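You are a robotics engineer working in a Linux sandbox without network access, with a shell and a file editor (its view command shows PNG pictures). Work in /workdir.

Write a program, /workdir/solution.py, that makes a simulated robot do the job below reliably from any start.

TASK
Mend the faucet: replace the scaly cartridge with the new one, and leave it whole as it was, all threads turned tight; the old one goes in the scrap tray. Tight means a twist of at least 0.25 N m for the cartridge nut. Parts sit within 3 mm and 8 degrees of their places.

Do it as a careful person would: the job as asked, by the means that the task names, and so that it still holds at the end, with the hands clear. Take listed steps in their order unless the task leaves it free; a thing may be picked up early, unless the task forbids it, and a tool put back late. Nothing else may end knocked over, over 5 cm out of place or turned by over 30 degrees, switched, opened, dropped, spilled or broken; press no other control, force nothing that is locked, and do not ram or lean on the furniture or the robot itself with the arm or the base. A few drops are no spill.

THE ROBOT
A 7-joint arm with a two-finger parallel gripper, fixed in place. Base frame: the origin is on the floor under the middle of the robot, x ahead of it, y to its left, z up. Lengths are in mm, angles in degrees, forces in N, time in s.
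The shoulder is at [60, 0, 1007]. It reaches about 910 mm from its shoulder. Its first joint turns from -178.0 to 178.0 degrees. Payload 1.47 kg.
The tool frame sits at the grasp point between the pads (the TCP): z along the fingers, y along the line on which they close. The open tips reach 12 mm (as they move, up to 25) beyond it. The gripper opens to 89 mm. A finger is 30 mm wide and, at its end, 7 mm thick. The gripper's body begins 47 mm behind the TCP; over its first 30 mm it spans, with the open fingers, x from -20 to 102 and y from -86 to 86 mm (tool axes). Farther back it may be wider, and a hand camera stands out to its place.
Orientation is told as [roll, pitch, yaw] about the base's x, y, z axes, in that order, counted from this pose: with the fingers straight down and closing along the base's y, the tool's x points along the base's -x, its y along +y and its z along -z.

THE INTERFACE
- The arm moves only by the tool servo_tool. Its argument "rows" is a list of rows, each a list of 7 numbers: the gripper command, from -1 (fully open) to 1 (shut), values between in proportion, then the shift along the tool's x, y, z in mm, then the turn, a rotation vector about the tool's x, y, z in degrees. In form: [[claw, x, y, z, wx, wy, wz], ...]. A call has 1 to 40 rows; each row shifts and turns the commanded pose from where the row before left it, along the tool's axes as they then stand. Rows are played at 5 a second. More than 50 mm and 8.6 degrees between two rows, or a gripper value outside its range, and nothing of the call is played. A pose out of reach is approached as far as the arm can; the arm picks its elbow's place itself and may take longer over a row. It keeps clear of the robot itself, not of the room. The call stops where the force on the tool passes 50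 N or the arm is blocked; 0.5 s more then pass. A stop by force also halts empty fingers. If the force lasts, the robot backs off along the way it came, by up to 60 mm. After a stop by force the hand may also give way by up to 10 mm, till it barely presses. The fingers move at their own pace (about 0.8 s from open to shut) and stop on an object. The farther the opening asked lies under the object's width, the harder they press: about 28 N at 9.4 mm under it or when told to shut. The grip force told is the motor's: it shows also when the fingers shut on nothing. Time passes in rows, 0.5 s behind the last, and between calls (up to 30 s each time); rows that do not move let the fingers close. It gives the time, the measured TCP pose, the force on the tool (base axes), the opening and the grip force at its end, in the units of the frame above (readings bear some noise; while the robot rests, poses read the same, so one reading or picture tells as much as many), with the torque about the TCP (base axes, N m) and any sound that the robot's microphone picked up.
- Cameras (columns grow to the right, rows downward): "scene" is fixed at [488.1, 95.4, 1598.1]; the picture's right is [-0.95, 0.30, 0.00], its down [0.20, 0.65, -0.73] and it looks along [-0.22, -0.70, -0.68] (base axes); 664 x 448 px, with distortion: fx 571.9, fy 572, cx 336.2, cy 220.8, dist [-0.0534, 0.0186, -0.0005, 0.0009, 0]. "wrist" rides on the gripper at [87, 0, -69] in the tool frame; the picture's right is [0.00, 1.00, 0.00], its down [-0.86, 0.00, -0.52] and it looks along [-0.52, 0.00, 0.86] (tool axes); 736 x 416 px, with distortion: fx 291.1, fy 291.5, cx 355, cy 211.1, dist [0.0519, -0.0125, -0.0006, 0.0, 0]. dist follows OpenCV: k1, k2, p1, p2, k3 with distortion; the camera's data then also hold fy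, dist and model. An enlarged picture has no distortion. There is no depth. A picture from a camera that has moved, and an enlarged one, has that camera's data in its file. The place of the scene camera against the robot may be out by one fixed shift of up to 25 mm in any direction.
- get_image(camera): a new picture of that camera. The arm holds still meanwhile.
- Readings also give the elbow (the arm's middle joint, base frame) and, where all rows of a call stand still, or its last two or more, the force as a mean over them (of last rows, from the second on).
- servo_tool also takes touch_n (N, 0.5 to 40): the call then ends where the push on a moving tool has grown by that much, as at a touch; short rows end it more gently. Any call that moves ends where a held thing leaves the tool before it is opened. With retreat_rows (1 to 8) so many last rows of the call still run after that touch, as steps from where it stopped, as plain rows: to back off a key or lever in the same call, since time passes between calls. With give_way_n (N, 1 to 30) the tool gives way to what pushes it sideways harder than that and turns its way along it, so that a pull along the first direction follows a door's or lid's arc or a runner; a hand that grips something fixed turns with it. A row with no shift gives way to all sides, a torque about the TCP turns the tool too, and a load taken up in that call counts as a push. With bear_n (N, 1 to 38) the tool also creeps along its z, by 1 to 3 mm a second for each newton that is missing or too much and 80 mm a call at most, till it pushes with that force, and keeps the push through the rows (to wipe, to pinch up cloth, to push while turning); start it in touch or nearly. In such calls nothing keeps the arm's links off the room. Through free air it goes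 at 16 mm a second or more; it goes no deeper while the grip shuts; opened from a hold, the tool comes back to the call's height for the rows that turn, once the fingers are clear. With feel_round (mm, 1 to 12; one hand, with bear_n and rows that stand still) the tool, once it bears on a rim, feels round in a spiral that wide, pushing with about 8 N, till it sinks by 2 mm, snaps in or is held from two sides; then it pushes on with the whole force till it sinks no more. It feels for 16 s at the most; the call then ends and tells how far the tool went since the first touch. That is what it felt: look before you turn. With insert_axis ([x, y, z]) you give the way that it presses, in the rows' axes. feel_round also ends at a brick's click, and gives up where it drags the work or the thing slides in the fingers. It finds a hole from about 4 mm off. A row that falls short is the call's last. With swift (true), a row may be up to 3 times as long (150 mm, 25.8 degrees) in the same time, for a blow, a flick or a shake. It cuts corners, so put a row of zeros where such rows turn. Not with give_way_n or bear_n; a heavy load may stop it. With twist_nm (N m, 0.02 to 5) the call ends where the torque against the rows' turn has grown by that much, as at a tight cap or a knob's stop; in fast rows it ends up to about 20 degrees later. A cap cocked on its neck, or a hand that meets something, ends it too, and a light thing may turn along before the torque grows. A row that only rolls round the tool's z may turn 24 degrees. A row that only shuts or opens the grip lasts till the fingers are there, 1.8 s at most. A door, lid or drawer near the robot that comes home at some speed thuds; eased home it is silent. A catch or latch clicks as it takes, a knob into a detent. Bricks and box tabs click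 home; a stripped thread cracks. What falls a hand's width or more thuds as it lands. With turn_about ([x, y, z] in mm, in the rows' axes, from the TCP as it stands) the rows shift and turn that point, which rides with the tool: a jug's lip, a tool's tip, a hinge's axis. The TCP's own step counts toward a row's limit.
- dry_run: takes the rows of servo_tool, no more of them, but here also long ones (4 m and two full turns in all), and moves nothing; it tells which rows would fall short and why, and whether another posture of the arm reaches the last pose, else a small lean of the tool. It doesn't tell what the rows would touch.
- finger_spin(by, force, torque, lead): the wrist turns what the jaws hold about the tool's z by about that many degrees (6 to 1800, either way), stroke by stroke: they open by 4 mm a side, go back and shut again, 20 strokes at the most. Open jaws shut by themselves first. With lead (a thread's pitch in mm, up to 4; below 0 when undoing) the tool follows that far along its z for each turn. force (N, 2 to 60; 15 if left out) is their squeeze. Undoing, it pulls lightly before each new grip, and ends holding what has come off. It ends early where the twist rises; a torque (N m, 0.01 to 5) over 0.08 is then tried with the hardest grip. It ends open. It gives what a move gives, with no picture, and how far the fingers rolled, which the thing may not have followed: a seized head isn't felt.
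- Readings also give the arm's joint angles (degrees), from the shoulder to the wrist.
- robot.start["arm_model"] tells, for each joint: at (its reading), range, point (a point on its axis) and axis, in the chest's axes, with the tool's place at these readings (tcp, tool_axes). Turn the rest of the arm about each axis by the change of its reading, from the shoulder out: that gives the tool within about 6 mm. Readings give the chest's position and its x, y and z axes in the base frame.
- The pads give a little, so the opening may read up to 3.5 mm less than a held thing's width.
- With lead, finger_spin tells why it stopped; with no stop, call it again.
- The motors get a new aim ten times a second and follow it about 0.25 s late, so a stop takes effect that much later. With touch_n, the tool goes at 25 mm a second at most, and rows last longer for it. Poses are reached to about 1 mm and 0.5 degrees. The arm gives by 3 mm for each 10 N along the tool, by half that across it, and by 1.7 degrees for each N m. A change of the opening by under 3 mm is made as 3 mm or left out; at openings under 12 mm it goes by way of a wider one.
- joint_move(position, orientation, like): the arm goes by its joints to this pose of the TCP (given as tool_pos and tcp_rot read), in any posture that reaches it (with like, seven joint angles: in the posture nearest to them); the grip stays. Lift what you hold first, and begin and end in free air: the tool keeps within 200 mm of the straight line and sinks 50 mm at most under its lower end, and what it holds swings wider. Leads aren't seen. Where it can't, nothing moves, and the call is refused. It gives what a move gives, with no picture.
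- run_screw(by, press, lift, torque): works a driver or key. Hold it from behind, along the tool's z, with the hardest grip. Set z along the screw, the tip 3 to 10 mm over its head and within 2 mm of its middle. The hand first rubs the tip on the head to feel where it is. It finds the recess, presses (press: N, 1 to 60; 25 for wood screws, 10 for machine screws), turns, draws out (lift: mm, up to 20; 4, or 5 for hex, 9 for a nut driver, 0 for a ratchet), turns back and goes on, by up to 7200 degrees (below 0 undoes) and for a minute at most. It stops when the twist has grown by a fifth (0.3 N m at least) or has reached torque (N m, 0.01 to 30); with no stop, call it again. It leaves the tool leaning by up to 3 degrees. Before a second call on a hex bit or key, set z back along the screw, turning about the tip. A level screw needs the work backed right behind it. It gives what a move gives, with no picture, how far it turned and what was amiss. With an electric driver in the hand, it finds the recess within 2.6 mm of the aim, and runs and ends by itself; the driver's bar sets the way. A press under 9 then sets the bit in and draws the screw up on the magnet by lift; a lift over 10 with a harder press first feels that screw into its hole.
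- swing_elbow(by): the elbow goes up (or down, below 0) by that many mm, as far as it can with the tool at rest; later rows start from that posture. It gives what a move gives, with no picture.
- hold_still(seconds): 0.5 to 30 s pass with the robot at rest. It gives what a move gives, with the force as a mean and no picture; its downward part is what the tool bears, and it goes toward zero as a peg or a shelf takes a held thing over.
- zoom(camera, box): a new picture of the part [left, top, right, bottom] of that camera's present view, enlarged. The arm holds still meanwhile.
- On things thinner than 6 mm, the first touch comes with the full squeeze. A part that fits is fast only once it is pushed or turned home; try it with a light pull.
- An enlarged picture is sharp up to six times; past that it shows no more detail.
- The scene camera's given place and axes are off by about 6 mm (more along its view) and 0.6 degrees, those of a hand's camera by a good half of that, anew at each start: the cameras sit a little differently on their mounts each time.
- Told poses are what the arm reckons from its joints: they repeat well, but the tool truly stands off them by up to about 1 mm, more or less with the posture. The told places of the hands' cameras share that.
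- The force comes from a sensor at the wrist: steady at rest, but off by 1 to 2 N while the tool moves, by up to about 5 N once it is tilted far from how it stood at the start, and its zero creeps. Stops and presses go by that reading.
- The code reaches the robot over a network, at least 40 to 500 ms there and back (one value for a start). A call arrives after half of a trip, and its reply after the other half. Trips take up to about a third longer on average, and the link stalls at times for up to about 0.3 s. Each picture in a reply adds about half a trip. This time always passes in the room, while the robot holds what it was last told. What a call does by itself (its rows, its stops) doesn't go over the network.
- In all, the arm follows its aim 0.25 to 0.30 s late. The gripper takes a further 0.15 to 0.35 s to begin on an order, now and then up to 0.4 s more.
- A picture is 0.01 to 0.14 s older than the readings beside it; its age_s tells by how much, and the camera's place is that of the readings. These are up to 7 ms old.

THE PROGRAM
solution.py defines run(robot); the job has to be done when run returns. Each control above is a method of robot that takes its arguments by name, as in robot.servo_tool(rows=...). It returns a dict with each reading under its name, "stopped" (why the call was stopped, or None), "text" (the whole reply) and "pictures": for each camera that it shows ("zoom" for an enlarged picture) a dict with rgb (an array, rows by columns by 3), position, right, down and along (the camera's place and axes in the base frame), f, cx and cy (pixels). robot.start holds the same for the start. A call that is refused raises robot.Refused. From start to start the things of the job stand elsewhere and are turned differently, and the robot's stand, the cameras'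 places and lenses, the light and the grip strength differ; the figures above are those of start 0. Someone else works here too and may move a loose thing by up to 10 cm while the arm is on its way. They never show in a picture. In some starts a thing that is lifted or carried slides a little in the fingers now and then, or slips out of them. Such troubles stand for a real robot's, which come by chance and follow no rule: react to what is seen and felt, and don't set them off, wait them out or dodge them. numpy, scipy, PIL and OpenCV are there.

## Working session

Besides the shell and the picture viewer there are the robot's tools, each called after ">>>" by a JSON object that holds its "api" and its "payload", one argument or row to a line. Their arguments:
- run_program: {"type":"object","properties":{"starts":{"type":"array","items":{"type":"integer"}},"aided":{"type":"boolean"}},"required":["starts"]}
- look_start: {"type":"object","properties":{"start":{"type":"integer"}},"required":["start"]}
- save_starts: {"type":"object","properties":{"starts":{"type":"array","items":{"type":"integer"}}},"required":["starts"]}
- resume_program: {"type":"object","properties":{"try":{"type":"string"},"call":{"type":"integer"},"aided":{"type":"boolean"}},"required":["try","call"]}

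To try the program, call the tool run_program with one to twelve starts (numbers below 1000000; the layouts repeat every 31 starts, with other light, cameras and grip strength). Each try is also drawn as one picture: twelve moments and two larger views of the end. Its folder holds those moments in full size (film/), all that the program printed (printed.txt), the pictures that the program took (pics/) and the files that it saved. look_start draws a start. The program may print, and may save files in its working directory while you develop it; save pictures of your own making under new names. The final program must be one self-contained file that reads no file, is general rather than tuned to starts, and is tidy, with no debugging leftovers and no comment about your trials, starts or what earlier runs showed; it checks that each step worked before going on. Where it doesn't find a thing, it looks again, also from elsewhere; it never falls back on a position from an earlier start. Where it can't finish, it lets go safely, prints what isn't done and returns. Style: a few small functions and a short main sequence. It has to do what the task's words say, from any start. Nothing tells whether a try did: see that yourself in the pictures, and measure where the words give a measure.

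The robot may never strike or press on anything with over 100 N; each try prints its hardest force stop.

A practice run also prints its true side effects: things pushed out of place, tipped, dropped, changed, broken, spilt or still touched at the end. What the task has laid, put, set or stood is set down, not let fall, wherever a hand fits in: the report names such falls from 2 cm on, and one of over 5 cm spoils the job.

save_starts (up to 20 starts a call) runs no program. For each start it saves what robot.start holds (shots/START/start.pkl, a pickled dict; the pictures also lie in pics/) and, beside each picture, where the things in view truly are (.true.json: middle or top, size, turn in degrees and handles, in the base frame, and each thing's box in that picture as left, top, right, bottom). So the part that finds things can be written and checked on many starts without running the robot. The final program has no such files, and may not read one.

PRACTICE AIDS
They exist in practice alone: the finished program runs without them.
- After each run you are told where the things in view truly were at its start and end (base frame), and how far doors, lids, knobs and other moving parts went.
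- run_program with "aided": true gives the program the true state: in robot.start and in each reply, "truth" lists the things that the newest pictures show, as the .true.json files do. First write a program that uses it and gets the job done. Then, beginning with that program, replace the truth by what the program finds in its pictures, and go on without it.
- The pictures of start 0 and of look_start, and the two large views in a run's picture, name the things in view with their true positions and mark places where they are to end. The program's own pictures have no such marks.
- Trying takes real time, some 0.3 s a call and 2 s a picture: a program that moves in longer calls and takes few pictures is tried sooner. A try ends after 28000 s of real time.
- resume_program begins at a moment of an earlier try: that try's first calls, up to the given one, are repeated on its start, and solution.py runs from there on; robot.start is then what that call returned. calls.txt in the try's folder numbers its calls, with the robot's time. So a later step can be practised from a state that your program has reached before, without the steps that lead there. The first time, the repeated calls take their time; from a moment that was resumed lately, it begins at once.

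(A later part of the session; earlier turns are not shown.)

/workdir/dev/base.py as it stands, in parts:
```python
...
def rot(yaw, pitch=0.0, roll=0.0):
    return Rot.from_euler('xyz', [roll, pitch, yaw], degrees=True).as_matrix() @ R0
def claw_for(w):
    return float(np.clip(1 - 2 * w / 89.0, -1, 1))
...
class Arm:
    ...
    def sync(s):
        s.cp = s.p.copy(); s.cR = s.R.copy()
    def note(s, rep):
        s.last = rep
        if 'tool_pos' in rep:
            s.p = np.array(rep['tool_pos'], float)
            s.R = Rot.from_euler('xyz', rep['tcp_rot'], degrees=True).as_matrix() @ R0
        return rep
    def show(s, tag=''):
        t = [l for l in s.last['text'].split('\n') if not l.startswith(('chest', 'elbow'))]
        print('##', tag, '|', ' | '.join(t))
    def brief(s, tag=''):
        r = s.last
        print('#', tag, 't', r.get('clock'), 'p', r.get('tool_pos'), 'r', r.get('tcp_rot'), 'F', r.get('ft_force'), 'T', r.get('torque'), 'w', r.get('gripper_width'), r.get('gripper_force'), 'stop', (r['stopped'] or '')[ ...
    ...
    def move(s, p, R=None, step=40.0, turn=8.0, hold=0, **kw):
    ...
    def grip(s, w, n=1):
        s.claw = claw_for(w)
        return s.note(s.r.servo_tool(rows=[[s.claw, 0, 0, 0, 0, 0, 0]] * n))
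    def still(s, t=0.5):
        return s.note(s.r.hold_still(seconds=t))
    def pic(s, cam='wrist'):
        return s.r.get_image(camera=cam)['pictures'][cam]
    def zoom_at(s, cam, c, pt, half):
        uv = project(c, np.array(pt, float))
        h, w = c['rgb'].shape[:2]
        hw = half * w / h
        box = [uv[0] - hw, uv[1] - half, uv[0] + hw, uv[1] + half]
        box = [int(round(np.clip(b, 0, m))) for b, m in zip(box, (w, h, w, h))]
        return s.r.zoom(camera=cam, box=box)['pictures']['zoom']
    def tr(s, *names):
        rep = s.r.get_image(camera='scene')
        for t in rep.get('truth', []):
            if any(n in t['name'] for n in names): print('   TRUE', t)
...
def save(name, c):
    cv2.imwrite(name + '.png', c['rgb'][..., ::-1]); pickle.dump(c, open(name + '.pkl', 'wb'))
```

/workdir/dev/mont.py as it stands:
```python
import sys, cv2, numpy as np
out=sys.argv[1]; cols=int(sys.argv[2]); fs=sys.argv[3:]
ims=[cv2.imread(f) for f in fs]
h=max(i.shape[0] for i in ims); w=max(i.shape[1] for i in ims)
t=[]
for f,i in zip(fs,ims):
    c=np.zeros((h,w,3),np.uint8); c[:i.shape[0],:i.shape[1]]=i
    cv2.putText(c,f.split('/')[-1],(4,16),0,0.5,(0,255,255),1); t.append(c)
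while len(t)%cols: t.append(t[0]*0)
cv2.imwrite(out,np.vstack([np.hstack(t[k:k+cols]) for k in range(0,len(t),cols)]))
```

>>> {"api": "resume_program", "payload": {
  "try": "runs/006_start0",
  "call": 36,
  "aided": true
}}

```text
start 0: the program ran to its end; ended at 68 s after 31 calls; force stops 0; side effects: none; picture: runs/007_start0/film.png
truly, at the start (base frame, mm): new cartridge middle [335.0, -475.0, 860.0], turned -81.0 degrees; faucet handle middle [529.0, -440.0, 983.0], turned -135.0 degrees; cover ring middle [506.0, -463.0, 960.0], turned -135.0 degrees; mixer scrap top [344.0, -638.0, 824.0], turned -106.0 degrees
truly, at the end (base frame, mm): new cartridge middle [335.0, -475.0, 860.0], turned -81.0 degrees; faucet handle middle [558.0, -257.0, 834.0], turned -135.0 degrees; cartridge nut middle [506.0, -463.0, 953.0], turned -135.0 degrees; cover ring middle [619.0, -336.0, 828.0], turned -135.0 degrees; scaly cartridge middle [506.0, -463.0, 950.0], turned -135.0 degrees; mixer scrap top [344.0, -638.0, 824.0], turned -106.0 degrees; spare faucet body middle [526.0, -443.0, 886.0], turned -135.0 degrees; lipstick cap middle [686.0, -502.0, 871.0], turned -135.0 degrees; towel tongs middle [542.0, -620.0, 828.0], turned -135.0 degrees; lipstick middle [686.0, -502.0, 853.0], turned -135.0 degrees; sprung arm of the tongs middle [551.0, -649.0, 828.0], turned to 12.0 degrees (shut 0.0, open 12.0); makeup sponge middle [746.0, -463.0, 834.0]; scrap tray middle [344.0, -638.0, 831.0], turned -106.0 degrees; hair dryer middle [621.0, -791.0, 853.0], turned -135.0 degrees; face cream lid middle [820.0, -566.0, 866.0], turned -135.0 degrees; right bench drawer middle [539.0, -536.0, 669.0], slid to 0.0 (shut 0.0, open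 400.0)
truly, parts that move: sprung arm of the tongs turns from 0 (shut) to 12 (open) degrees: 12 at the start, 12 to 12 on the way, 12 at the end; straightener arm turns from -9 (shut) to 0 (open) degrees: -9 at the start, -9 to -9 on the way, -9 at the end; right bench drawer slides from 0 (shut) to 400 (open) mm: 0 at the start, 0 to 0 on the way, 0 at the end; hair dryer switch slides from 0 (shut) to 18 (open) mm: 0 at the start, 0 to 0 on the way, 0 at the end
09, 0.05, 0.0] | gripper_width: 48.8 | gripper_force: 27.6 | joint angles: [-53.4, 37.0, 12.1, 63.6, -7.4, 80.1, 92.5] | joints allow a turn about the tool's z of: [90.0, -280.0] | heard: pop
# pull t 41.7 p [506.3, -462.9, 980.6] r [0.1, 0.1, 45.1] F [-0.2, -0.1, -0.1] T [0.05, 0.03, 0.0] w 48.8 27.6 stop 
# pull t 42.9 p [506.4, -463.0, 982.5] r [0.1, 0.1, 45.1] F [0.4, 0.0, -0.5] T [0.0, 0.06, 0.0] w 48.8 27.7 stop 
# pull t 44.2 p [506.2, -462.9, 983.4] r [0.1, 0.1, 45.1] F [0.2, 0.0, -0.5] T [0.0, 0.02, 0.0] w 48.8 27.4 stop 
# pull t 45.4 p [506.6, -462.9, 985.2] r [0.1, 0.1, 45.1] F [0.1, -0.4, -0.3] T [0.05, 0.01, 0.0] w 48.8 27.5 stop 
# pull t 46.6 p [506.3, -463.0, 986.4] r [0.1, 0.1, 45.1] F [-0.2, -0.4, -0.1] T [0.05, -0.03, 0.0] w 48.8 28.0 stop 
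   TRUE {'name': 'cover ring', 'centre': [506.0, -463.0, 969.0], 'size': [49.0, 49.0, 16.0], 'yaw': -135.0, 'tilt': 0, 'foot_top_z': [961.0, 976.0]}
##  | clock: 48.7 | tool_pos: [506.1, -463.1, 1026.3] | tcp_rot: [0.0, 0.1, 45.1] | ft_force: [0.1, -0.2, -0.3] | mean force: [0.0, -0.2, -0.15] | torque: [0.03, 0.02, 0.0] | gripper_width: 48.8 | gripper_force: 27.9 | joint angles: [-52.0, 38.7, 11.4, 53.0, -7.2, 88.8, 91.9] | joints allow a turn about the tool's z of: [90.0, -280.0]
   TRUE {'name': 'cover ring', 'centre': [506.0, -464.0, 1008.0], 'size': [49.0, 49.0, 16.0], 'yaw': -135.0, 'tilt': 0, 'foot_top_z': [1001.0, 1016.0]}
# touch t 55.8 p [619.7, -336.0, 845.8] r [0.1, 0.2, 45.1] F [-0.4, 0.2, 0.9] T [-0.07, 0.03, -0.05] w 48.8 28.0 stop stopped in row 8: the force on the tool changed by as much a
   TRUE {'name': 'cover ring', 'centre': [619.0, -336.0, 828.0], 'size': [49.0, 49.0, 16.0], 'yaw': -135.0, 'tilt': 0, 'foot_top_z': [820.0, 836.0]}
   TRUE {'name': 'cover ring', 'centre': [619.0, -336.0, 828.0], 'size': [49.0, 49.0, 16.0], 'yaw': -135.0, 'tilt': 0, 'foot_top_z': [820.0, 836.0]}
   TRUE {'name': 'cartridge nut', 'centre': [506.0, -463.0, 953.0], 'size': [38.0, 41.0, 20.0], 'yaw': -135.0, 'tilt': 0, 'foot_top_z': [942.0, 963.0]}
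   TRUE {'name': 'cover ring', 'centre': [619.0, -336.0, 828.0], 'size': [49.0, 49.0, 16.0], 'yaw': -135.0, 'tilt': 0, 'foot_top_z': [820.0, 836.0]}
   TRUE {'name': 'scaly cartridge', 'centre': [506.0, -463.0, 950.0], 'size': [35.0, 35.0, 80.0], 'yaw': -135.0, 'tilt': 0, 'foot_top_z': [910.0, 990.0]}
   TRUE {'name': 'spare faucet body', 'centre': [526.0, -443.0, 886.0], 'size': [178.0, 120.0, 132.0], 'yaw': -135.0, 'tilt': 0, 'foot_top_z': [820.0, 952.0]}
```

```bash
cd /workdir/runs/007_start0; cut -c1-420 printed.txt | head -2; tail -4 calls.txt; python3 ../../dev/mont.py ../../pics/m.png 2 w0.png z_h1.png z_r0.png z_r1.png s0.png s1.png
```

```text
## pull | clock: 40.4 | tool_pos: [506.4, -462.8, 979.4] | tcp_rot: [0.1, 0.1, 45.1] | ft_force: [-0.8, 0.2, 0.3] | mean force: [-1.75, 0.83, 0.15] | torque: [0.09, 0.05, 0.0] | gripper_width: 48.8 | gripper_force: 27.6 | joint angles: [-53.4, 37.0, 12.1, 63.6, -7.4, 80.1, 92.5] | joints allow a turn about the tool's z of: [90.0, -280.0] | heard: pop
# pull t 41.7 p [506.3, -462.9, 980.6] r [0.1, 0.1, 45.1] F [-0.2, -0.1, -0.1] T [0.05, 0.03, 0.0] w 48.8 27.6 stop 
64 65.6 s zoom
65 65.8 s zoom
66 67.5 s servo_tool
67 67.7 s get_image
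```

View /workdir/pics/m.png

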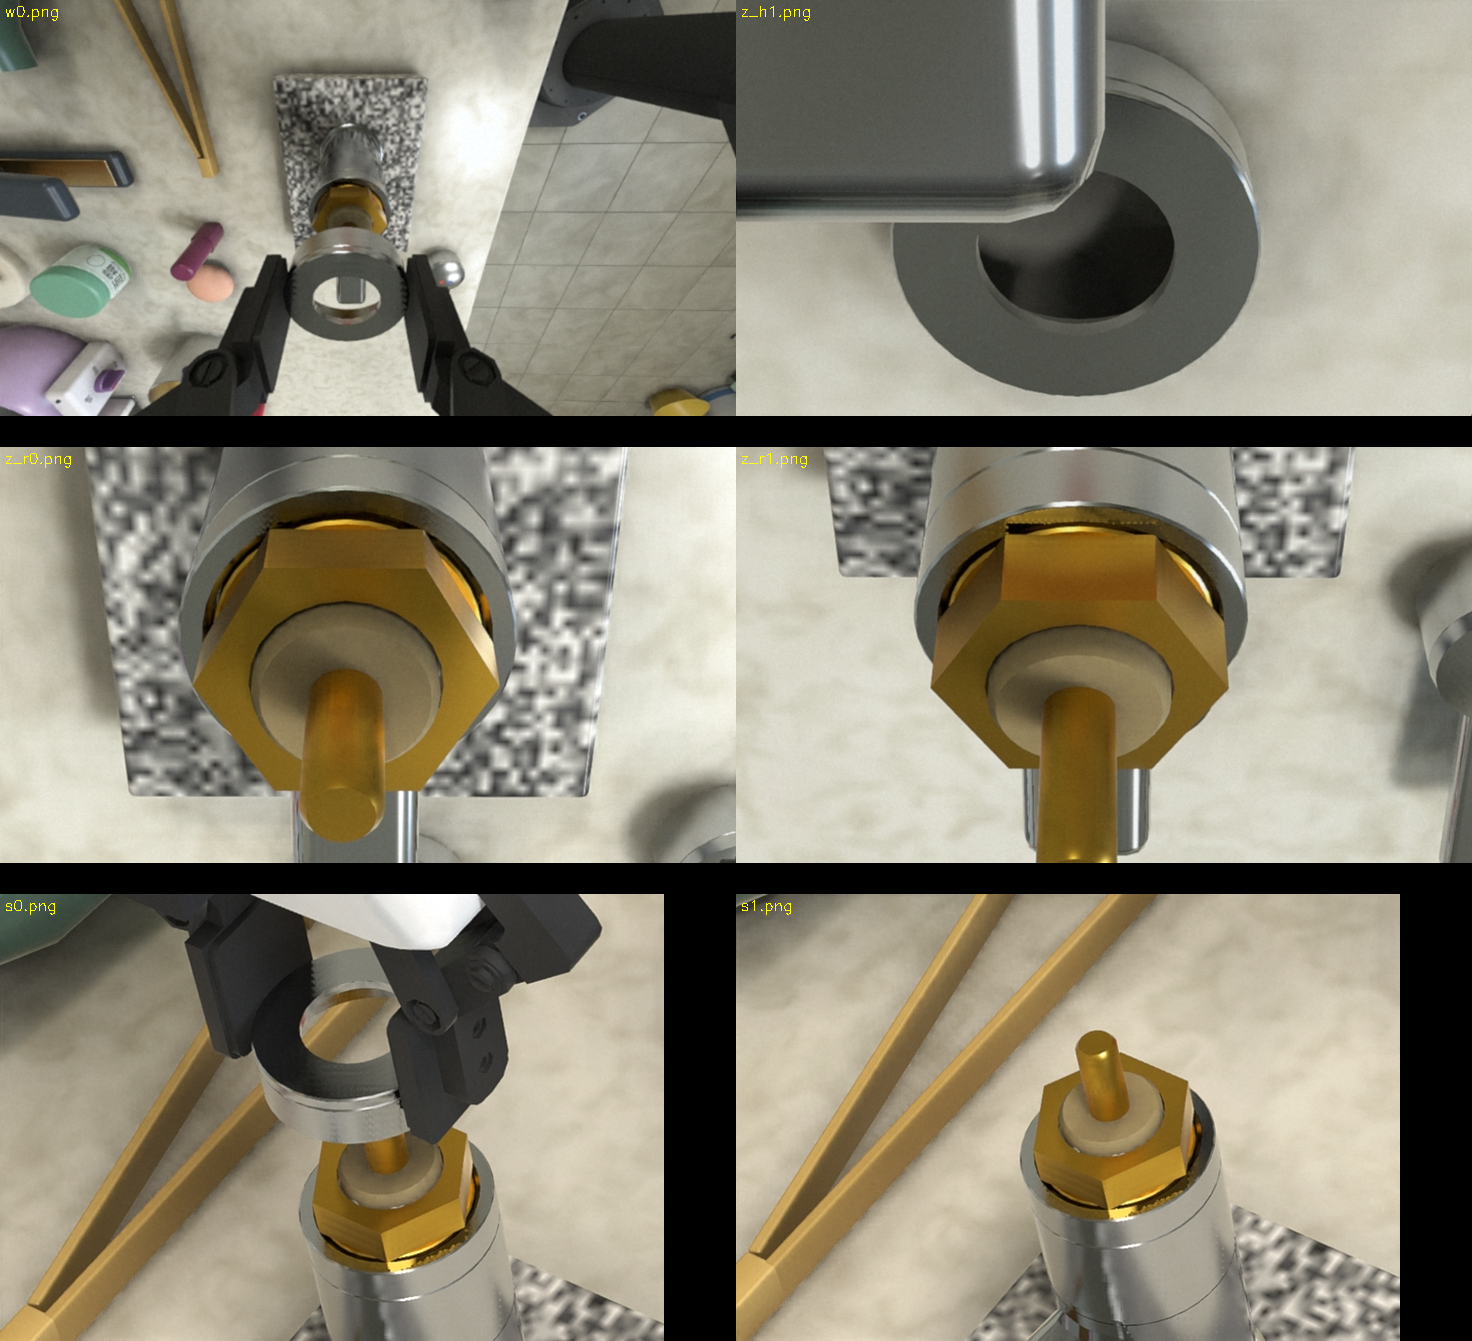

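```bash
cd /workdir; cat > dev/e5.py <<'E'
def run(robot):
    a = Arm(robot, claw=claw_for(70))
    F = np.array([506, -463, 0.]); C = np.array([335, -475, 860.])
    a.move(a.cp, hold=1)
    s = a.pic('scene')
    a.cp = F + Z * 1030; a.cR = rot(45)
    R = rot(75)
    a.grip(55)
    a.move(F + Z * 1000, R); a.move(F + Z * 978.5, R, step=10, hold=2); a.brief()
    a.grip(0); a.still(); a.show('grip')
    for i in range(8):
        a.note(robot.finger_spin(by=-360, lead=-1.5, force=30)); a.show('spin')
        a.tr('nut', 'scaly')
        if 'come off' in a.last['text']: break
    a.sync(); a.claw = 1
    save('s0', a.zoom_at('scene', s, F + Z * 965, 38))
    save('w0', a.pic())
    for i in range(4):
        a.move(a.cp + Z * 4, step=2, hold=2); a.brief('pull')
    a.tr('nut', 'scaly')
    a.move(F + Z * 1035, step=10, hold=2); a.show(); a.tr('nut', 'scaly')
    save('s1', a.zoom_at('scene', s, F + Z * 985, 38))
    save('w1', a.pic())
E
cat dev/base.py dev/e5.py > solution.py
```

```text
(no output)
```

>>> {"api": "resume_program", "payload": {
  "try": "runs/007_start0",
  "call": 66,
  "aided": true
}}

```text
start 0: the program ran to its end; ended at 207 s after 26 calls; force stops 0; side effects: mixer nut is still touched; picture: runs/008_start0/film.png
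truly, at the start (base frame, mm): new cartridge middle [335.0, -475.0, 860.0], turned -81.0 degrees; faucet handle middle [529.0, -440.0, 983.0], turned -135.0 degrees; cover ring middle [506.0, -463.0, 960.0], turned -135.0 degrees; mixer scrap top [344.0, -638.0, 824.0], turned -106.0 degrees
truly, at the end (base frame, mm): new cartridge middle [335.0, -475.0, 860.0], turned -81.0 degrees; faucet handle middle [558.0, -257.0, 834.0], turned -135.0 degrees; cartridge nut middle [506.0, -463.0, 1007.0], turned 84.0 degrees; cover ring middle [619.0, -336.0, 828.0], turned -135.0 degrees; scaly cartridge middle [506.0, -463.0, 950.0], turned -135.0 degrees; mixer scrap top [344.0, -638.0, 824.0], turned -106.0 degrees; spare faucet body middle [526.0, -443.0, 886.0], turned -135.0 degrees; lipstick cap middle [686.0, -502.0, 871.0], turned -135.0 degrees; towel tongs middle [542.0, -620.0, 828.0], turned -135.0 degrees; lipstick middle [686.0, -502.0, 853.0], turned -135.0 degrees; sprung arm of the tongs middle [551.0, -649.0, 828.0], turned to 12.0 degrees (shut 0.0, open 12.0); makeup sponge middle [746.0, -463.0, 834.0]; scrap tray middle [344.0, -638.0, 831.0], turned -106.0 degrees; hair dryer middle [621.0, -791.0, 853.0], turned -135.0 degrees; face cream lid middle [820.0, -566.0, 866.0], turned -135.0 degrees; straightener arm middle [759.0, -681.0, 872.0], turned to -9.0 degrees (shut -9.0, open 0.0)
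truly, parts that move: sprung arm of the tongs turns from 0 (shut) to 12 (open) degrees: 12 at the start, 12 to 12 on the way, 12 at the end; right bench drawer slides from 0 (shut) to 400 (open) mm: 0 at the start, 0 to 0 on the way, 0 at the end; straightener arm turns from -9 (shut) to 0 (open) degrees: -9 at the start, -9 to -9 on the way, -9 at the end; hair dryer switch slides from 0 (shut) to 18 (open) mm: 0 at the start, 0 to 0 on the way, 0 at the end
 angles: [-53.4, 36.0, 12.1, 64.8, -7.8, 79.3, -116.5] | fingers rolled: -360.0 | strokes: 3
   TRUE {'name': 'cartridge nut', 'centre': [506.0, -463.0, 957.0], 'size': [38.0, 41.0, 20.0], 'yaw': -136.0, 'tilt': 0, 'foot_top_z': [947.0, 967.0]}
   TRUE {'name': 'scaly cartridge', 'centre': [506.0, -463.0, 950.0], 'size': [35.0, 35.0, 80.0], 'yaw': -135.0, 'tilt': 0, 'foot_top_z': [910.0, 990.0]}
## spin | clock: 198.4 | tool_pos: [505.2, -462.3, 990.2] | tcp_rot: [-0.1, -0.9, -65.7] | ft_force: [-0.3, -0.2, -0.3] | torque: [0.02, -0.05, 0.0] | gripper_width: 35.6 | gripper_force: 27.3 | joint angles: [-56.0, 36.1, 16.3, 64.2, -10.1, 80.2, -155.4] | fingers rolled: -220.0 | strokes: 2 | stopped: it has come off its thread and is still held
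   TRUE {'name': 'cartridge nut', 'centre': [505.0, -463.0, 963.0], 'size': [38.0, 41.0, 20.0], 'yaw': 84.0, 'tilt': 2, 'foot_top_z': [952.0, 974.0]}
   TRUE {'name': 'scaly cartridge', 'centre': [506.0, -463.0, 950.0], 'size': [35.0, 35.0, 80.0], 'yaw': -135.0, 'tilt': 0, 'foot_top_z': [910.0, 990.0]}
# pull t 200.4 p [505.2, -462.4, 993.7] r [-0.1, -0.9, -65.7] F [-0.3, 0.0, -0.6] T [0.0, -0.05, 0.0] w 35.6 28.1 stop 
# pull t 201.9 p [505.1, -462.6, 997.9] r [-0.1, -0.8, -65.7] F [-0.4, -0.2, -0.7] T [0.03, -0.05, 0.0] w 35.6 27.8 stop 
# pull t 203.3 p [505.0, -462.2, 1002.0] r [-0.1, -0.9, -65.7] F [-0.2, -0.2, -0.7] T [0.02, -0.02, 0.0] w 35.6 27.6 stop 
# pull t 204.8 p [504.9, -462.0, 1006.0] r [-0.1, -0.8, -65.7] F [-0.3, -0.5, -0.7] T [0.07, -0.04, 0.0] w 35.6 27.5 stop 
   TRUE {'name': 'cartridge nut', 'centre': [505.0, -462.0, 979.0], 'size': [38.0, 41.0, 20.0], 'yaw': 84.0, 'tilt': 2, 'foot_top_z': [968.0, 990.0]}
   TRUE {'name': 'scaly cartridge', 'centre': [506.0, -463.0, 950.0], 'size': [35.0, 35.0, 80.0], 'yaw': -135.0, 'tilt': 0, 'foot_top_z': [910.0, 990.0]}
##  | clock: 206.6 | tool_pos: [505.8, -462.5, 1034.4] | tcp_rot: [-0.1, -0.8, -65.7] | ft_force: [-0.3, -0.2, -0.6] | mean force: [-0.52, -0.17, -0.39] | torque: [0.02, -0.06, 0.0] | gripper_width: 35.6 | gripper_force: 27.4 | joint angles: [-54.4, 38.1, 16.1, 53.4, -10.3, 88.9, -155.9] | joints allow a turn about the tool's z of: [350.0, -20.0]
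   TRUE {'name': 'cartridge nut', 'centre': [506.0, -463.0, 1007.0], 'size': [38.0, 41.0, 20.0], 'yaw': 84.0, 'tilt': 2, 'foot_top_z': [996.0, 1018.0]}
   TRUE {'name': 'scaly cartridge', 'centre': [506.0, -463.0, 950.0], 'size': [35.0, 35.0, 80.0], 'yaw': -135.0, 'tilt': 0, 'foot_top_z': [910.0, 990.0]}
```

```bash
cd /workdir/runs/008_start0; cut -c1-420 printed.txt | grep -v scaly | head -12; tail -26 calls.txt | tr '\n' ';'; python3 ../../dev/mont.py ../../pics/m.png 2 w0.png w1.png s0.png s1.png
```

```text
#  t 73.3 p [505.7, -462.6, 977.9] r [-0.1, 0.1, 75.0] F [-0.2, 0.0, -0.3] T [0.0, -0.02, 0.0] w 55.2 0.1 stop 
## grip | clock: 76.4 | tool_pos: [505.6, -462.6, 978.0] | tcp_rot: [-0.1, 0.1, 75.0] | ft_force: [-1.9, 1.0, 1.4] | mean force: [-0.23, -0.17, 0.34] | torque: [0.09, -0.07, -0.01] | gripper_width: 35.6 | gripper_force: 28.1 | joint angles: [-56.8, 37.1, 17.4, 64.7, -10.6, 79.6, 64.2]
## spin | clock: 110.0 | tool_pos: [505.5, -462.9, 980.3] | tcp_rot: [0.0, 0.3, -105.9] | ft_force: [-0.4, -0.1, -0.3] | mean force: [-0.38, -0.14, -0.2] | torque: [0.01, -0.06, 0.0] | gripper_width: 53.7 | gripper_force: 0.0 | joint angles: [-64.5, 39.8, 31.2, 63.1, -19.3, 82.1, -110.9] | fingers rolled: -360.0 | strokes: 4
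   TRUE {'name': 'cartridge nut', 'centre': [506.0, -463.0, 954.0], 'size': [38.0, 41.0, 20.0], 'yaw': -136.0, 'tilt': 0, 'foot_top_z': [944.0, 964.0]}
## spin | clock: 145.0 | tool_pos: [505.6, -463.1, 982.1] | tcp_rot: [-0.6, 0.0, -105.8] | ft_force: [-0.2, 0.0, -0.2] | mean force: [-0.15, 0.07, -0.18] | torque: [-0.01, -0.04, 0.0] | gripper_width: 53.7 | gripper_force: 0.1 | joint angles: [-57.2, 38.2, 18.8, 62.2, -11.9, 81.9, -114.6] | fingers rolled: -360.0 | strokes: 3
   TRUE {'name': 'cartridge nut', 'centre': [506.0, -463.0, 956.0], 'size': [38.0, 41.0, 20.0], 'yaw': -136.0, 'tilt': 0, 'foot_top_z': [945.0, 966.0]}
## spin | clock: 180.1 | tool_pos: [505.4, -463.1, 984.0] | tcp_rot: [0.3, -0.8, -105.8] | ft_force: [-0.5, -0.2, -0.2] | mean force: [-0.57, -0.13, -0.37] | torque: [0.02, -0.07, 0.0] | gripper_width: 53.7 | gripper_force: 0.1 | joint angles: [-53.4, 36.0, 12.1, 64.8, -7.8, 79.3, -116.5] | fingers rolled: -360.0 | strokes: 3
   TRUE {'name': 'cartridge nut', 'centre': [506.0, -463.0, 957.0], 'size': [38.0, 41.0, 20.0], 'yaw': -136.0, 'tilt': 0, 'foot_top_z': [947.0, 967.0]}
## spin | clock: 198.4 | tool_pos: [505.2, -462.3, 990.2] | tcp_rot: [-0.1, -0.9, -65.7] | ft_force: [-0.3, -0.2, -0.3] | torque: [0.02, -0.05, 0.0] | gripper_width: 35.6 | gripper_force: 27.3 | joint angles: [-56.0, 36.1, 16.3, 64.2, -10.1, 80.2, -155.4] | fingers rolled: -220.0 | strokes: 2 | stopped: it has come off its thread and is still held
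   TRUE {'name': 'cartridge nut', 'centre': [505.0, -463.0, 963.0], 'size': [38.0, 41.0, 20.0], 'yaw': 84.0, 'tilt': 2, 'foot_top_z': [952.0, 974.0]}
# pull t 200.4 p [505.2, -462.4, 993.7] r [-0.1, -0.9, -65.7] F [-0.3, 0.0, -0.6] T [0.0, -0.05, 0.0] w 35.6 28.1 stop 
# pull t 201.9 p [505.1, -462.6, 997.9] r [-0.1, -0.8, -65.7] F [-0.4, -0.2, -0.7] T [0.03, -0.05, 0.0] w 35.6 27.8 stop 
67 68.6 s servo_tool;68 68.7 s get_image;69 70.2 s servo_tool;70 71.7 s servo_tool;71 73.3 s servo_tool;72 75.3 s servo_tool;73 76.4 s hold_still;74 110.0 s finger_spin;75 110.2 s get_image;76 145.0 s finger_spin;77 145.1 s get_image;78 180.1 s finger_spin;79 180.2 s get_image;80 198.4 s finger_spin;81 198.5 s get_image;82 198.7 s zoom;83 198.9 s get_image;84 200.4 s servo_tool;85 201.9 s servo_tool;86 203.3 s servo_tool;87 204.8 s servo_tool;88 204.9 s get_image;89 206.6 s servo_tool;90 206.7 s get_image;91 206.9 s zoom;92 207.1 s get_image;
```

View /workdir/pics/m.png

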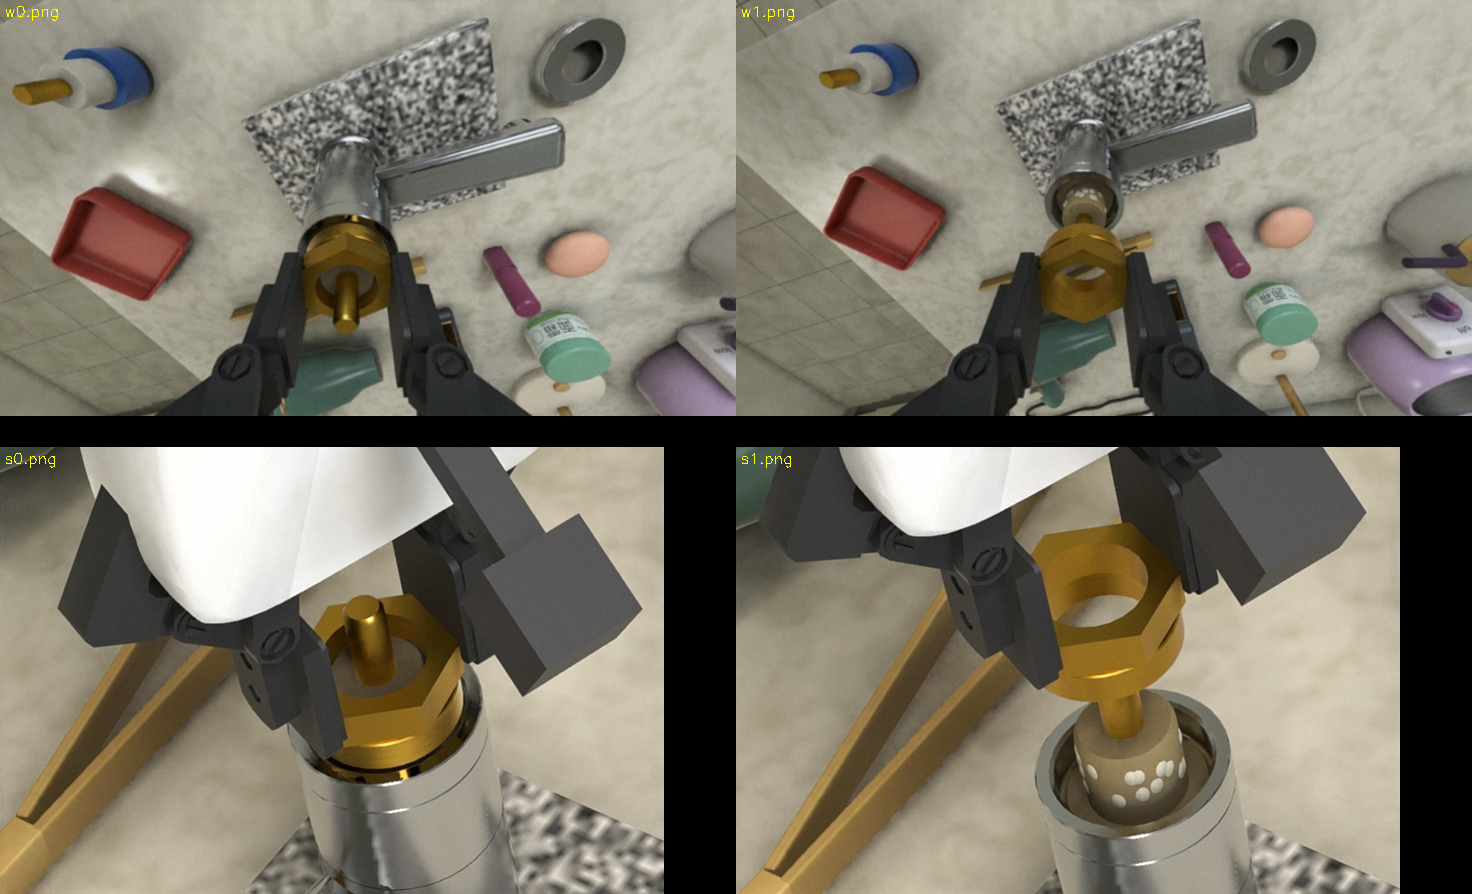

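```bash
cd /workdir; cat > dev/e6.py <<'E'
def turn_to(a, p, yaw0, yaw1, **kw):
    n = int(abs(yaw1 - yaw0) // 90) + 1; p0 = a.cp.copy()
    for i in range(1, n + 1):
        a.move(p0 + (p - p0) * i / n, rot(yaw0 + (yaw1 - yaw0) * i / n), **kw)
def run(robot):
    a = Arm(robot, claw=1.0)
    F = np.array([506, -463, 0.]); C = np.array([335, -475, 0.]); T = np.array([344, -638, 0.])
    s = a.pic('scene')
    P = F + U * 60 + V * 115
    turn_to(a, P + Z * 1035, 294.3, 135)
    R = rot(135)
    P = F - U * 10 + V * 115
    a.move(P + Z * 1000)
    a.move(P + Z * 870, step=25)
    a.move(P + Z * 835, R, step=2, touch_n=3); a.brief('touch'); a.tr('nut')
    a.grip(60); a.tr('nut')
    a.move(P + Z * 1030, R)
    a.move(F + Z * 1030, rot(45), hold=2)
    c = a.pic(); save('z_r0', a.zoom_at('wrist', c, F + Z * 955, 50))
    a.grip(40)
    a.move(F + Z * 979, step=15, hold=2); a.brief()
    a.grip(0); a.still(); a.brief('grip')
    for i in range(8):
        a.move(a.cp + Z * 2, step=2, hold=2); a.show('pull') if 'heard' in a.last['text'] else a.brief('pull')
    a.tr('scaly')
    a.move(F + Z * 1035, step=5, hold=2); a.show(); a.tr('scaly')
    save('s0', a.zoom_at('scene', s, F + Z * 985, 38)); save('w0', a.pic())
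    a.move(T + Z * 1035, step=25); a.show()
    a.move(T + Z * 910, step=25)
    a.move(T + Z * 880, step=2, touch_n=3); a.brief('touch'); a.tr('scaly')
    a.grip(50); a.move(T + Z * 1000); a.tr('scaly')
    a.move(F + Z * 1030); 
    c = a.pic(); save('z_r1', a.zoom_at('wrist', c, F + Z * 945, 50))
    a.move(F + Z * 1030 + U * 80); 
    c = a.pic(); save('z_r2', a.zoom_at('wrist', c, F + Z * 945, 50))
    a.move(C + Z * 1030); a.move(C + Z * 889, step=25, hold=2); a.brief()
    a.grip(0); a.still(); a.brief('grip')
    a.move(C + Z * 1035, step=25); a.move(F + Z * 1035, step=25, hold=2); a.brief(); a.tr('new')
    save('w1', a.pic())
    a.move(F + Z * 1025, step=5, hold=2); a.brief()
    for i in range(6):
        a.move(a.cp - Z * 10, step=2, touch_n=4); a.show('ins'); a.tr('new')
        if a.last['stopped']: break
E
cat dev/base.py dev/e6.py > solution.py
```

```text
(no output)
```

>>> {"api": "resume_program", "payload": {
  "try": "runs/008_start0",
  "call": 89,
  "aided": true
}}

```text
start 0: the program ran to its end; ended at 279 s after 62 calls; force stops 0; side effects: mixer new is still touched; picture: runs/009_start0/film.png
truly, at the start (base frame, mm): new cartridge middle [335.0, -475.0, 860.0], turned -81.0 degrees; faucet handle middle [529.0, -440.0, 983.0], turned -135.0 degrees; cover ring middle [506.0, -463.0, 960.0], turned -135.0 degrees; mixer scrap top [344.0, -638.0, 824.0], turned -106.0 degrees
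truly, at the end (base frame, mm): new cartridge middle [506.0, -463.0, 950.0], turned -79.0 degrees; faucet handle middle [558.0, -257.0, 834.0], turned -135.0 degrees; cartridge nut middle [431.0, -408.0, 830.0], turned -75.0 degrees; cover ring middle [619.0, -336.0, 828.0], turned -135.0 degrees; scaly cartridge middle [344.0, -638.0, 864.0], turned -135.0 degrees; mixer scrap top [344.0, -638.0, 824.0], turned -106.0 degrees; spare faucet body middle [526.0, -443.0, 886.0], turned -135.0 degrees; lipstick cap middle [686.0, -502.0, 871.0], turned -135.0 degrees; towel tongs middle [542.0, -620.0, 828.0], turned -135.0 degrees; lipstick middle [686.0, -502.0, 853.0], turned -135.0 degrees; sprung arm of the tongs middle [551.0, -649.0, 828.0], turned to 12.0 degrees (shut 0.0, open 12.0); makeup sponge middle [746.0, -463.0, 834.0]; scrap tray middle [344.0, -638.0, 831.0], turned -106.0 degrees; right bench drawer middle [539.0, -536.0, 669.0], slid to 0.0 (shut 0.0, open 400.0); hair dryer middle [621.0, -791.0, 853.0], turned -135.0 degrees; face cream lid middle [820.0, -566.0, 866.0], turned -135.0 degrees
truly, parts that move: sprung arm of the tongs turns from 0 (shut) to 12 (open) degrees: 12 at the start, 12 to 12 on the way, 12 at the end; right bench drawer slides from 0 (shut) to 400 (open) mm: 0 at the start, 0 to 0 on the way, 0 at the end; straightener arm turns from -9 (shut) to 0 (open) degrees: -9 at the start, -9 to -9 on the way, -9 at the end; hair dryer switch slides from 0 (shut) to 18 (open) mm: 0 at the start, 0 to 0 on the way, 0 at the end
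0, -0.3] T [-0.01, 0.0, 0.0] w 24.4 28.2 stop 
## ins | clock: 271.8 | tool_pos: [506.4, -463.6, 1015.1] | tcp_rot: [0.4, 0.1, 45.1] | ft_force: [-0.1, -0.1, -0.5] | torque: [0.01, -0.02, 0.01] | gripper_width: 24.4 | gripper_force: 27.9 | joint angles: [-41.6, 38.5, -8.2, 55.0, 4.9, 87.2, 86.6] | joints allow a turn about the tool's z of: [90.0, -280.0]
   TRUE {'name': 'new cartridge', 'centre': [507.0, -463.0, 982.0], 'size': [35.0, 35.0, 80.0], 'yaw': -79.0, 'tilt': 0, 'foot_top_z': [941.0, 1022.0]}
## ins | clock: 273.6 | tool_pos: [506.2, -463.8, 1005.1] | tcp_rot: [0.4, 0.1, 45.1] | ft_force: [-0.4, -0.1, -0.3] | torque: [-0.01, -0.06, 0.0] | gripper_width: 24.4 | gripper_force: 28.0 | joint angles: [-41.4, 37.9, -8.3, 57.5, 4.9, 85.2, 86.5] | joints allow a turn about the tool's z of: [90.0, -280.0]
   TRUE {'name': 'new cartridge', 'centre': [506.0, -463.0, 972.0], 'size': [35.0, 35.0, 80.0], 'yaw': -79.0, 'tilt': 0, 'foot_top_z': [932.0, 1012.0]}
## ins | clock: 275.4 | tool_pos: [506.0, -463.7, 995.1] | tcp_rot: [0.4, 0.1, 45.1] | ft_force: [-0.5, -0.2, -0.2] | torque: [0.05, -0.01, 0.0] | gripper_width: 24.4 | gripper_force: 28.1 | joint angles: [-41.2, 37.5, -8.3, 59.8, 4.9, 83.3, 86.5] | joints allow a turn about the tool's z of: [90.0, -280.0]
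   TRUE {'name': 'new cartridge', 'centre': [506.0, -463.0, 961.0], 'size': [35.0, 35.0, 80.0], 'yaw': -79.0, 'tilt': 0, 'foot_top_z': [921.0, 1002.0]}
## ins | clock: 277.2 | tool_pos: [505.9, -463.2, 984.5] | tcp_rot: [0.4, 0.1, 45.1] | ft_force: [-0.5, -0.2, -0.2] | torque: [0.02, -0.04, 0.01] | gripper_width: 24.4 | gripper_force: 28.2 | joint angles: [-41.0, 37.2, -8.4, 62.1, 5.0, 81.4, 86.4] | joints allow a turn about the tool's z of: [90.0, -280.0]
   TRUE {'name': 'new cartridge', 'centre': [506.0, -463.0, 951.0], 'size': [35.0, 35.0, 80.0], 'yaw': -79.0, 'tilt': 0, 'foot_top_z': [911.0, 991.0]}
## ins | clock: 278.9 | tool_pos: [505.9, -463.3, 983.5] | tcp_rot: [0.3, 0.1, 45.1] | ft_force: [-0.1, -0.1, 0.9] | torque: [0.01, 0.0, 0.01] | gripper_width: 24.4 | gripper_force: 27.7 | joint angles: [-41.0, 37.2, -8.4, 62.3, 5.0, 81.2, 86.4] | joints allow a turn about the tool's z of: [100.0, -280.0] | stopped in row 4: the force on the tool changed by as much as was asked; the commanded pose now lies on the row's line, as far along as the tool got
   TRUE {'name': 'new cartridge', 'centre': [506.0, -463.0, 950.0], 'size': [35.0, 35.0, 80.0], 'yaw': -79.0, 'tilt': 0, 'foot_top_z': [910.0, 990.0]}
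```

```bash
cd /workdir/runs/009_start0; cut -c1-200 printed.txt | head -24; tail -3 calls.txt | tr '\n' ';'; python3 ../../dev/mont.py ../../pics/m.png 2 z_r0.png s0.png z_r1.png z_r2.png w0.png w1.png
```

```text
# touch t 216.1 p [420.6, -392.3, 879.1] r [0.1, 4.1, 135.2] F [-0.9, 0.6, 1.1] T [-0.19, -0.23, 0.0] w 35.6 27.4 stop stopped in row 3: the force on the tool changed by as much a
   TRUE {'name': 'cartridge nut', 'centre': [422.0, -394.0, 852.0], 'size': [38.0, 41.0, 20.0], 'yaw': -75.0, 'tilt': 3, 'foot_top_z': [841.0, 864.0]}
   TRUE {'name': 'cartridge nut', 'centre': [431.0, -408.0, 830.0], 'size': [38.0, 41.0, 20.0], 'yaw': -75.0, 'tilt': 0, 'foot_top_z': [820.0, 840.0]}
#  t 226.8 p [506.1, -463.7, 978.3] r [0.5, -0.1, 45.1] F [-0.5, -0.3, -0.3] T [0.04, -0.07, 0.0] w 39.6 0.0 stop 
# grip t 229.4 p [506.1, -463.6, 978.4] r [0.5, -0.1, 45.1] F [-0.6, -0.1, -0.2] T [0.03, -0.06, 0.01] w 24.9 28.1 stop 
# pull t 230.7 p [506.2, -463.7, 980.2] r [0.5, -0.1, 45.1] F [-0.2, 0.0, -0.5] T [0.01, -0.02, 0.0] w 24.9 27.9 stop 
# pull t 231.9 p [506.1, -463.5, 982.1] r [0.5, -0.1, 45.1] F [-0.3, -0.1, -0.6] T [0.02, -0.03, 0.0] w 24.9 27.6 stop 
# pull t 233.1 p [506.0, -463.6, 983.8] r [0.5, -0.1, 45.1] F [-0.4, -0.2, -0.9] T [0.03, -0.04, 0.0] w 24.9 27.8 stop 
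# pull t 234.4 p [506.2, -463.6, 986.1] r [0.5, -0.1, 45.1] F [-0.4, -0.2, -0.4] T [0.03, -0.05, -0.01] w 24.9 28.1 stop 
# pull t 235.6 p [506.1, -463.7, 988.3] r [0.5, -0.1, 45.1] F [-0.5, -0.2, -0.7] T [0.02, -0.07, 0.0] w 24.9 27.5 stop 
# pull t 236.8 p [506.1, -463.6, 990.2] r [0.5, -0.1, 45.1] F [-0.3, -0.2, -0.6] T [0.03, -0.03, 0.0] w 24.9 28.5 stop 
# pull t 238.1 p [506.3, -463.6, 991.8] r [0.5, -0.1, 45.1] F [-0.3, -0.1, -0.5] T [0.02, -0.01, 0.0] w 24.9 27.5 stop 
# pull t 239.3 p [506.3, -463.6, 993.6] r [0.5, -0.1, 45.1] F [-0.1, 0.0, -0.7] T [0.0, 0.0, 0.0] w 24.9 27.7 stop 
   TRUE {'name': 'scaly cartridge', 'centre': [506.0, -464.0, 965.0], 'size': [35.0, 35.0, 80.0], 'yaw': -135.0, 'tilt': 0, 'foot_top_z': [925.0, 1005.0]}
##  | clock: 242.2 | tool_pos: [506.1, -463.5, 1034.1] | tcp_rot: [0.5, -0.1, 45.1] | ft_force: [-0.5, 0.0, -0.5] | mean force: [-0.45, -0.17, -0.57] | torque: [-0.01, -0.07, 0.0] | gripper_width: 24.
   TRUE {'name': 'scaly cartridge', 'centre': [506.0, -464.0, 1006.0], 'size': [35.0, 35.0, 80.0], 'yaw': -135.0, 'tilt': 0, 'foot_top_z': [966.0, 1046.0]}
##  | clock: 244.6 | tool_pos: [415.6, -558.3, 1033.0] | tcp_rot: [0.3, -0.1, 45.1] | ft_force: [-0.6, 0.0, -0.6] | torque: [-0.01, -0.08, 0.0] | gripper_width: 24.9 | gripper_force: 28.1 | joint angl
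# touch t 249.7 p [344.0, -637.4, 892.7] r [0.3, 0.1, 45.0] F [-0.3, -0.4, 0.4] T [0.05, -0.01, 0.01] w 24.9 28.1 stop stopped in row 11: the force on the tool changed by as much 
   TRUE {'name': 'scaly cartridge', 'centre': [344.0, -638.0, 864.0], 'size': [35.0, 35.0, 80.0], 'yaw': -135.0, 'tilt': 0, 'foot_top_z': [824.0, 904.0]}
   TRUE {'name': 'scaly cartridge', 'centre': [344.0, -638.0, 864.0], 'size': [35.0, 35.0, 80.0], 'yaw': -135.0, 'tilt': 0, 'foot_top_z': [824.0, 904.0]}
#  t 260.9 p [335.0, -475.2, 888.9] r [0.3, 0.2, 45.1] F [-0.1, -0.2, 0.1] T [0.02, -0.02, 0.01] w 49.5 0.1 stop 
# grip t 264.0 p [334.9, -475.1, 889.1] r [0.4, 0.2, 45.1] F [-0.2, -0.4, 0.5] T [0.06, -0.01, 0.01] w 24.9 27.9 stop 
#  t 268.3 p [506.1, -463.2, 1034.7] r [0.4, 0.1, 45.1] F [-0.2, -0.3, -0.6] T [0.04, -0.03, 0.0] w 24.4 28.1 stop 
   TRUE {'name': 'new cartridge', 'centre': [506.0, -463.0, 1001.0], 'size': [35.0, 35.0, 80.0], 'yaw': -79.0, 'tilt': 0, 'foot_top_z': [961.0, 1041.0]}
149 277.4 s get_image;150 278.9 s servo_tool;151 279.0 s get_image;
```

View /workdir/pics/m.png

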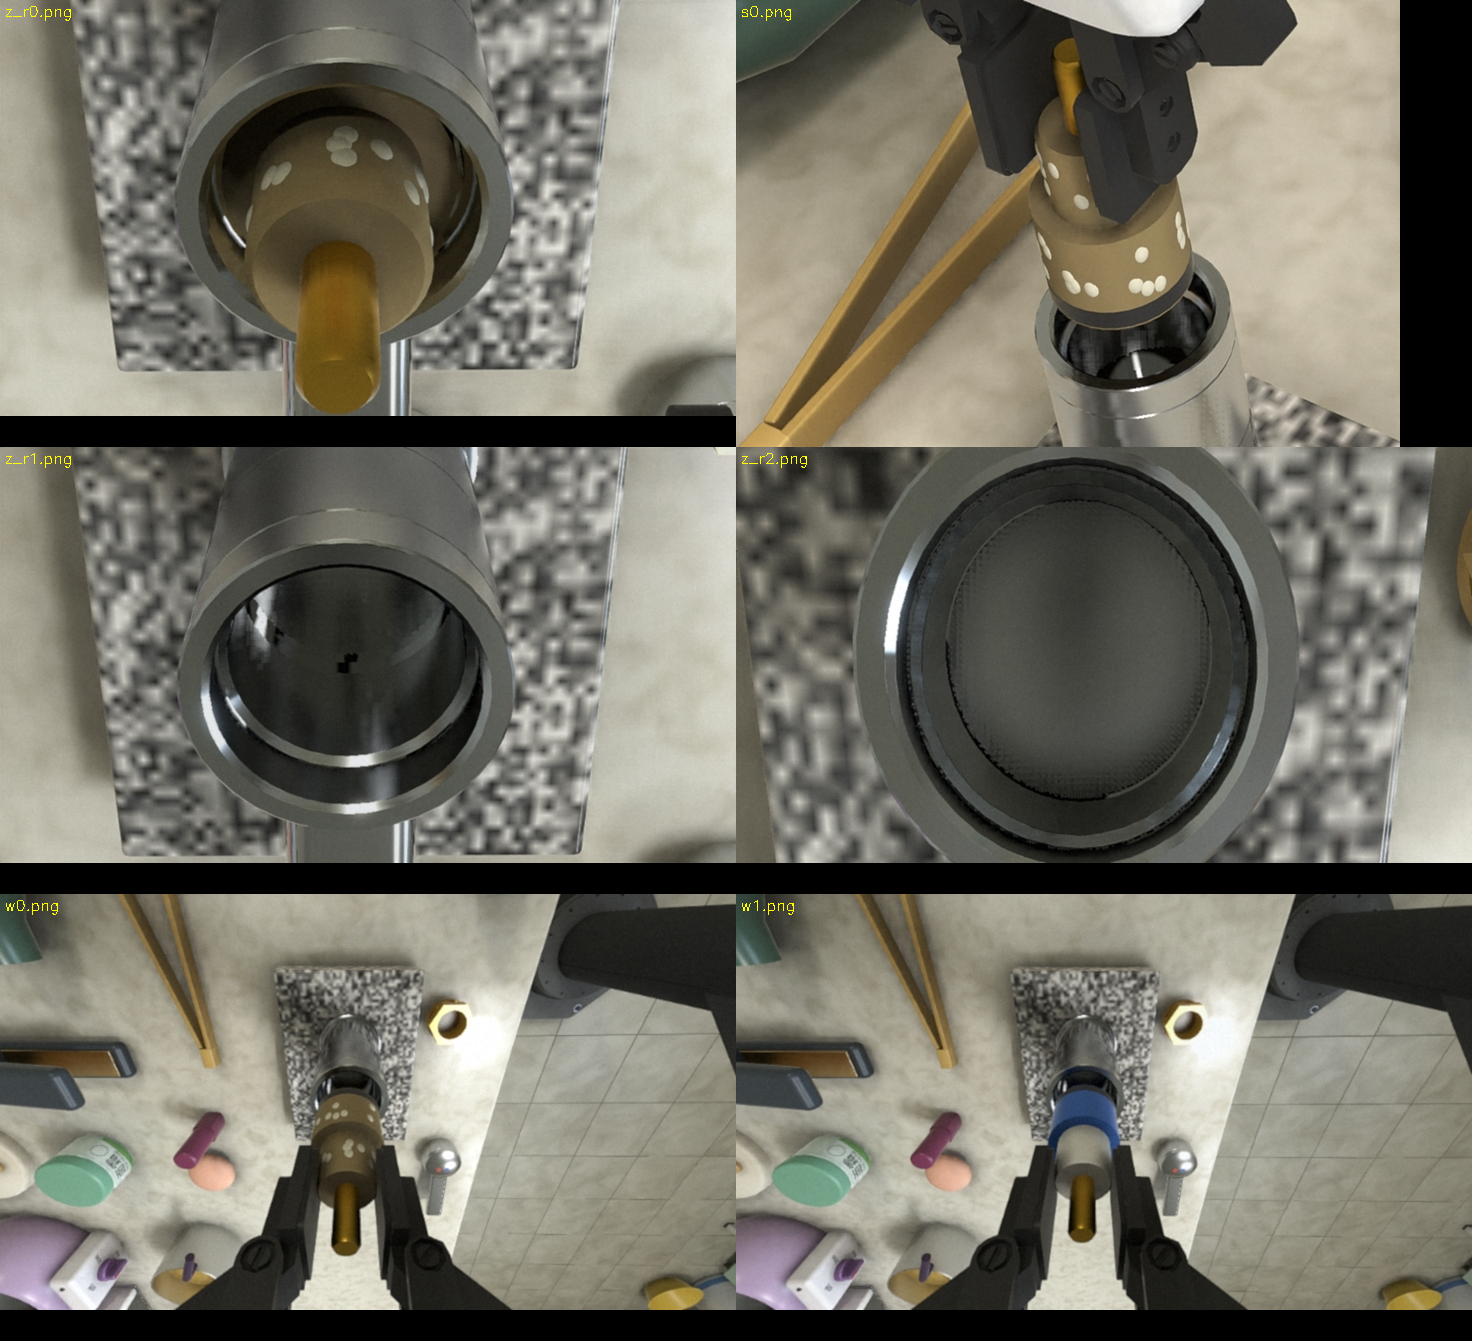

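```bash
cd /workdir; cat > dev/e7.py <<'E'
def turn_to(a, p, yaw0, yaw1, **kw):
    n = int(abs(yaw1 - yaw0) // 90) + 1; p0 = a.cp.copy()
    for i in range(1, n + 1):
        a.move(p0 + (p - p0) * i / n, rot(yaw0 + (yaw1 - yaw0) * i / n), **kw)
def run(robot):
    a = Arm(robot, claw=1.0)
    F = np.array([506, -463, 0.]); N = np.array([431, -408, 0.])
    s = a.pic('scene')
    a.grip(45)
    a.move(F + Z * 1030, rot(45))
    turn_to(a, N + Z * 1030, 45, 315)
    a.grip(52)
    a.move(N + Z * 900); c = a.pic(); save('z0', a.zoom_at('wrist', c, N + Z * 835, 50))
    a.move(N + Z * 900, rot(315))
    a.move(N + Z * 857, step=10, hold=2); a.brief()
    a.grip(0); a.still(); a.brief('grip'); a.tr('nut')
    a.move(N + Z * 1035, step=25)
    turn_to(a, F + Z * 1035, 315, 195); a.tr('nut')
    a.move(F + Z * 1008, step=5, hold=2); a.brief(); a.tr('nut')
    a.move(F + Z * 975, step=2, touch_n=4); a.show('touch'); a.tr('nut')
    save('s0', a.zoom_at('scene', s, F + Z * 965, 38)); save('w0', a.pic())
    for i in range(6):
        a.note(robot.finger_spin(by=480, lead=1.5, force=30, torque=0.35)); a.show('spin')
        a.tr('nut')
        if 'stopped' in a.last['text']: break
    save('s1', a.zoom_at('scene', s, F + Z * 965, 38)); save('w1', a.pic())
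E
cat dev/base.py dev/e7.py > solution.py
```

```text
(no output)
```

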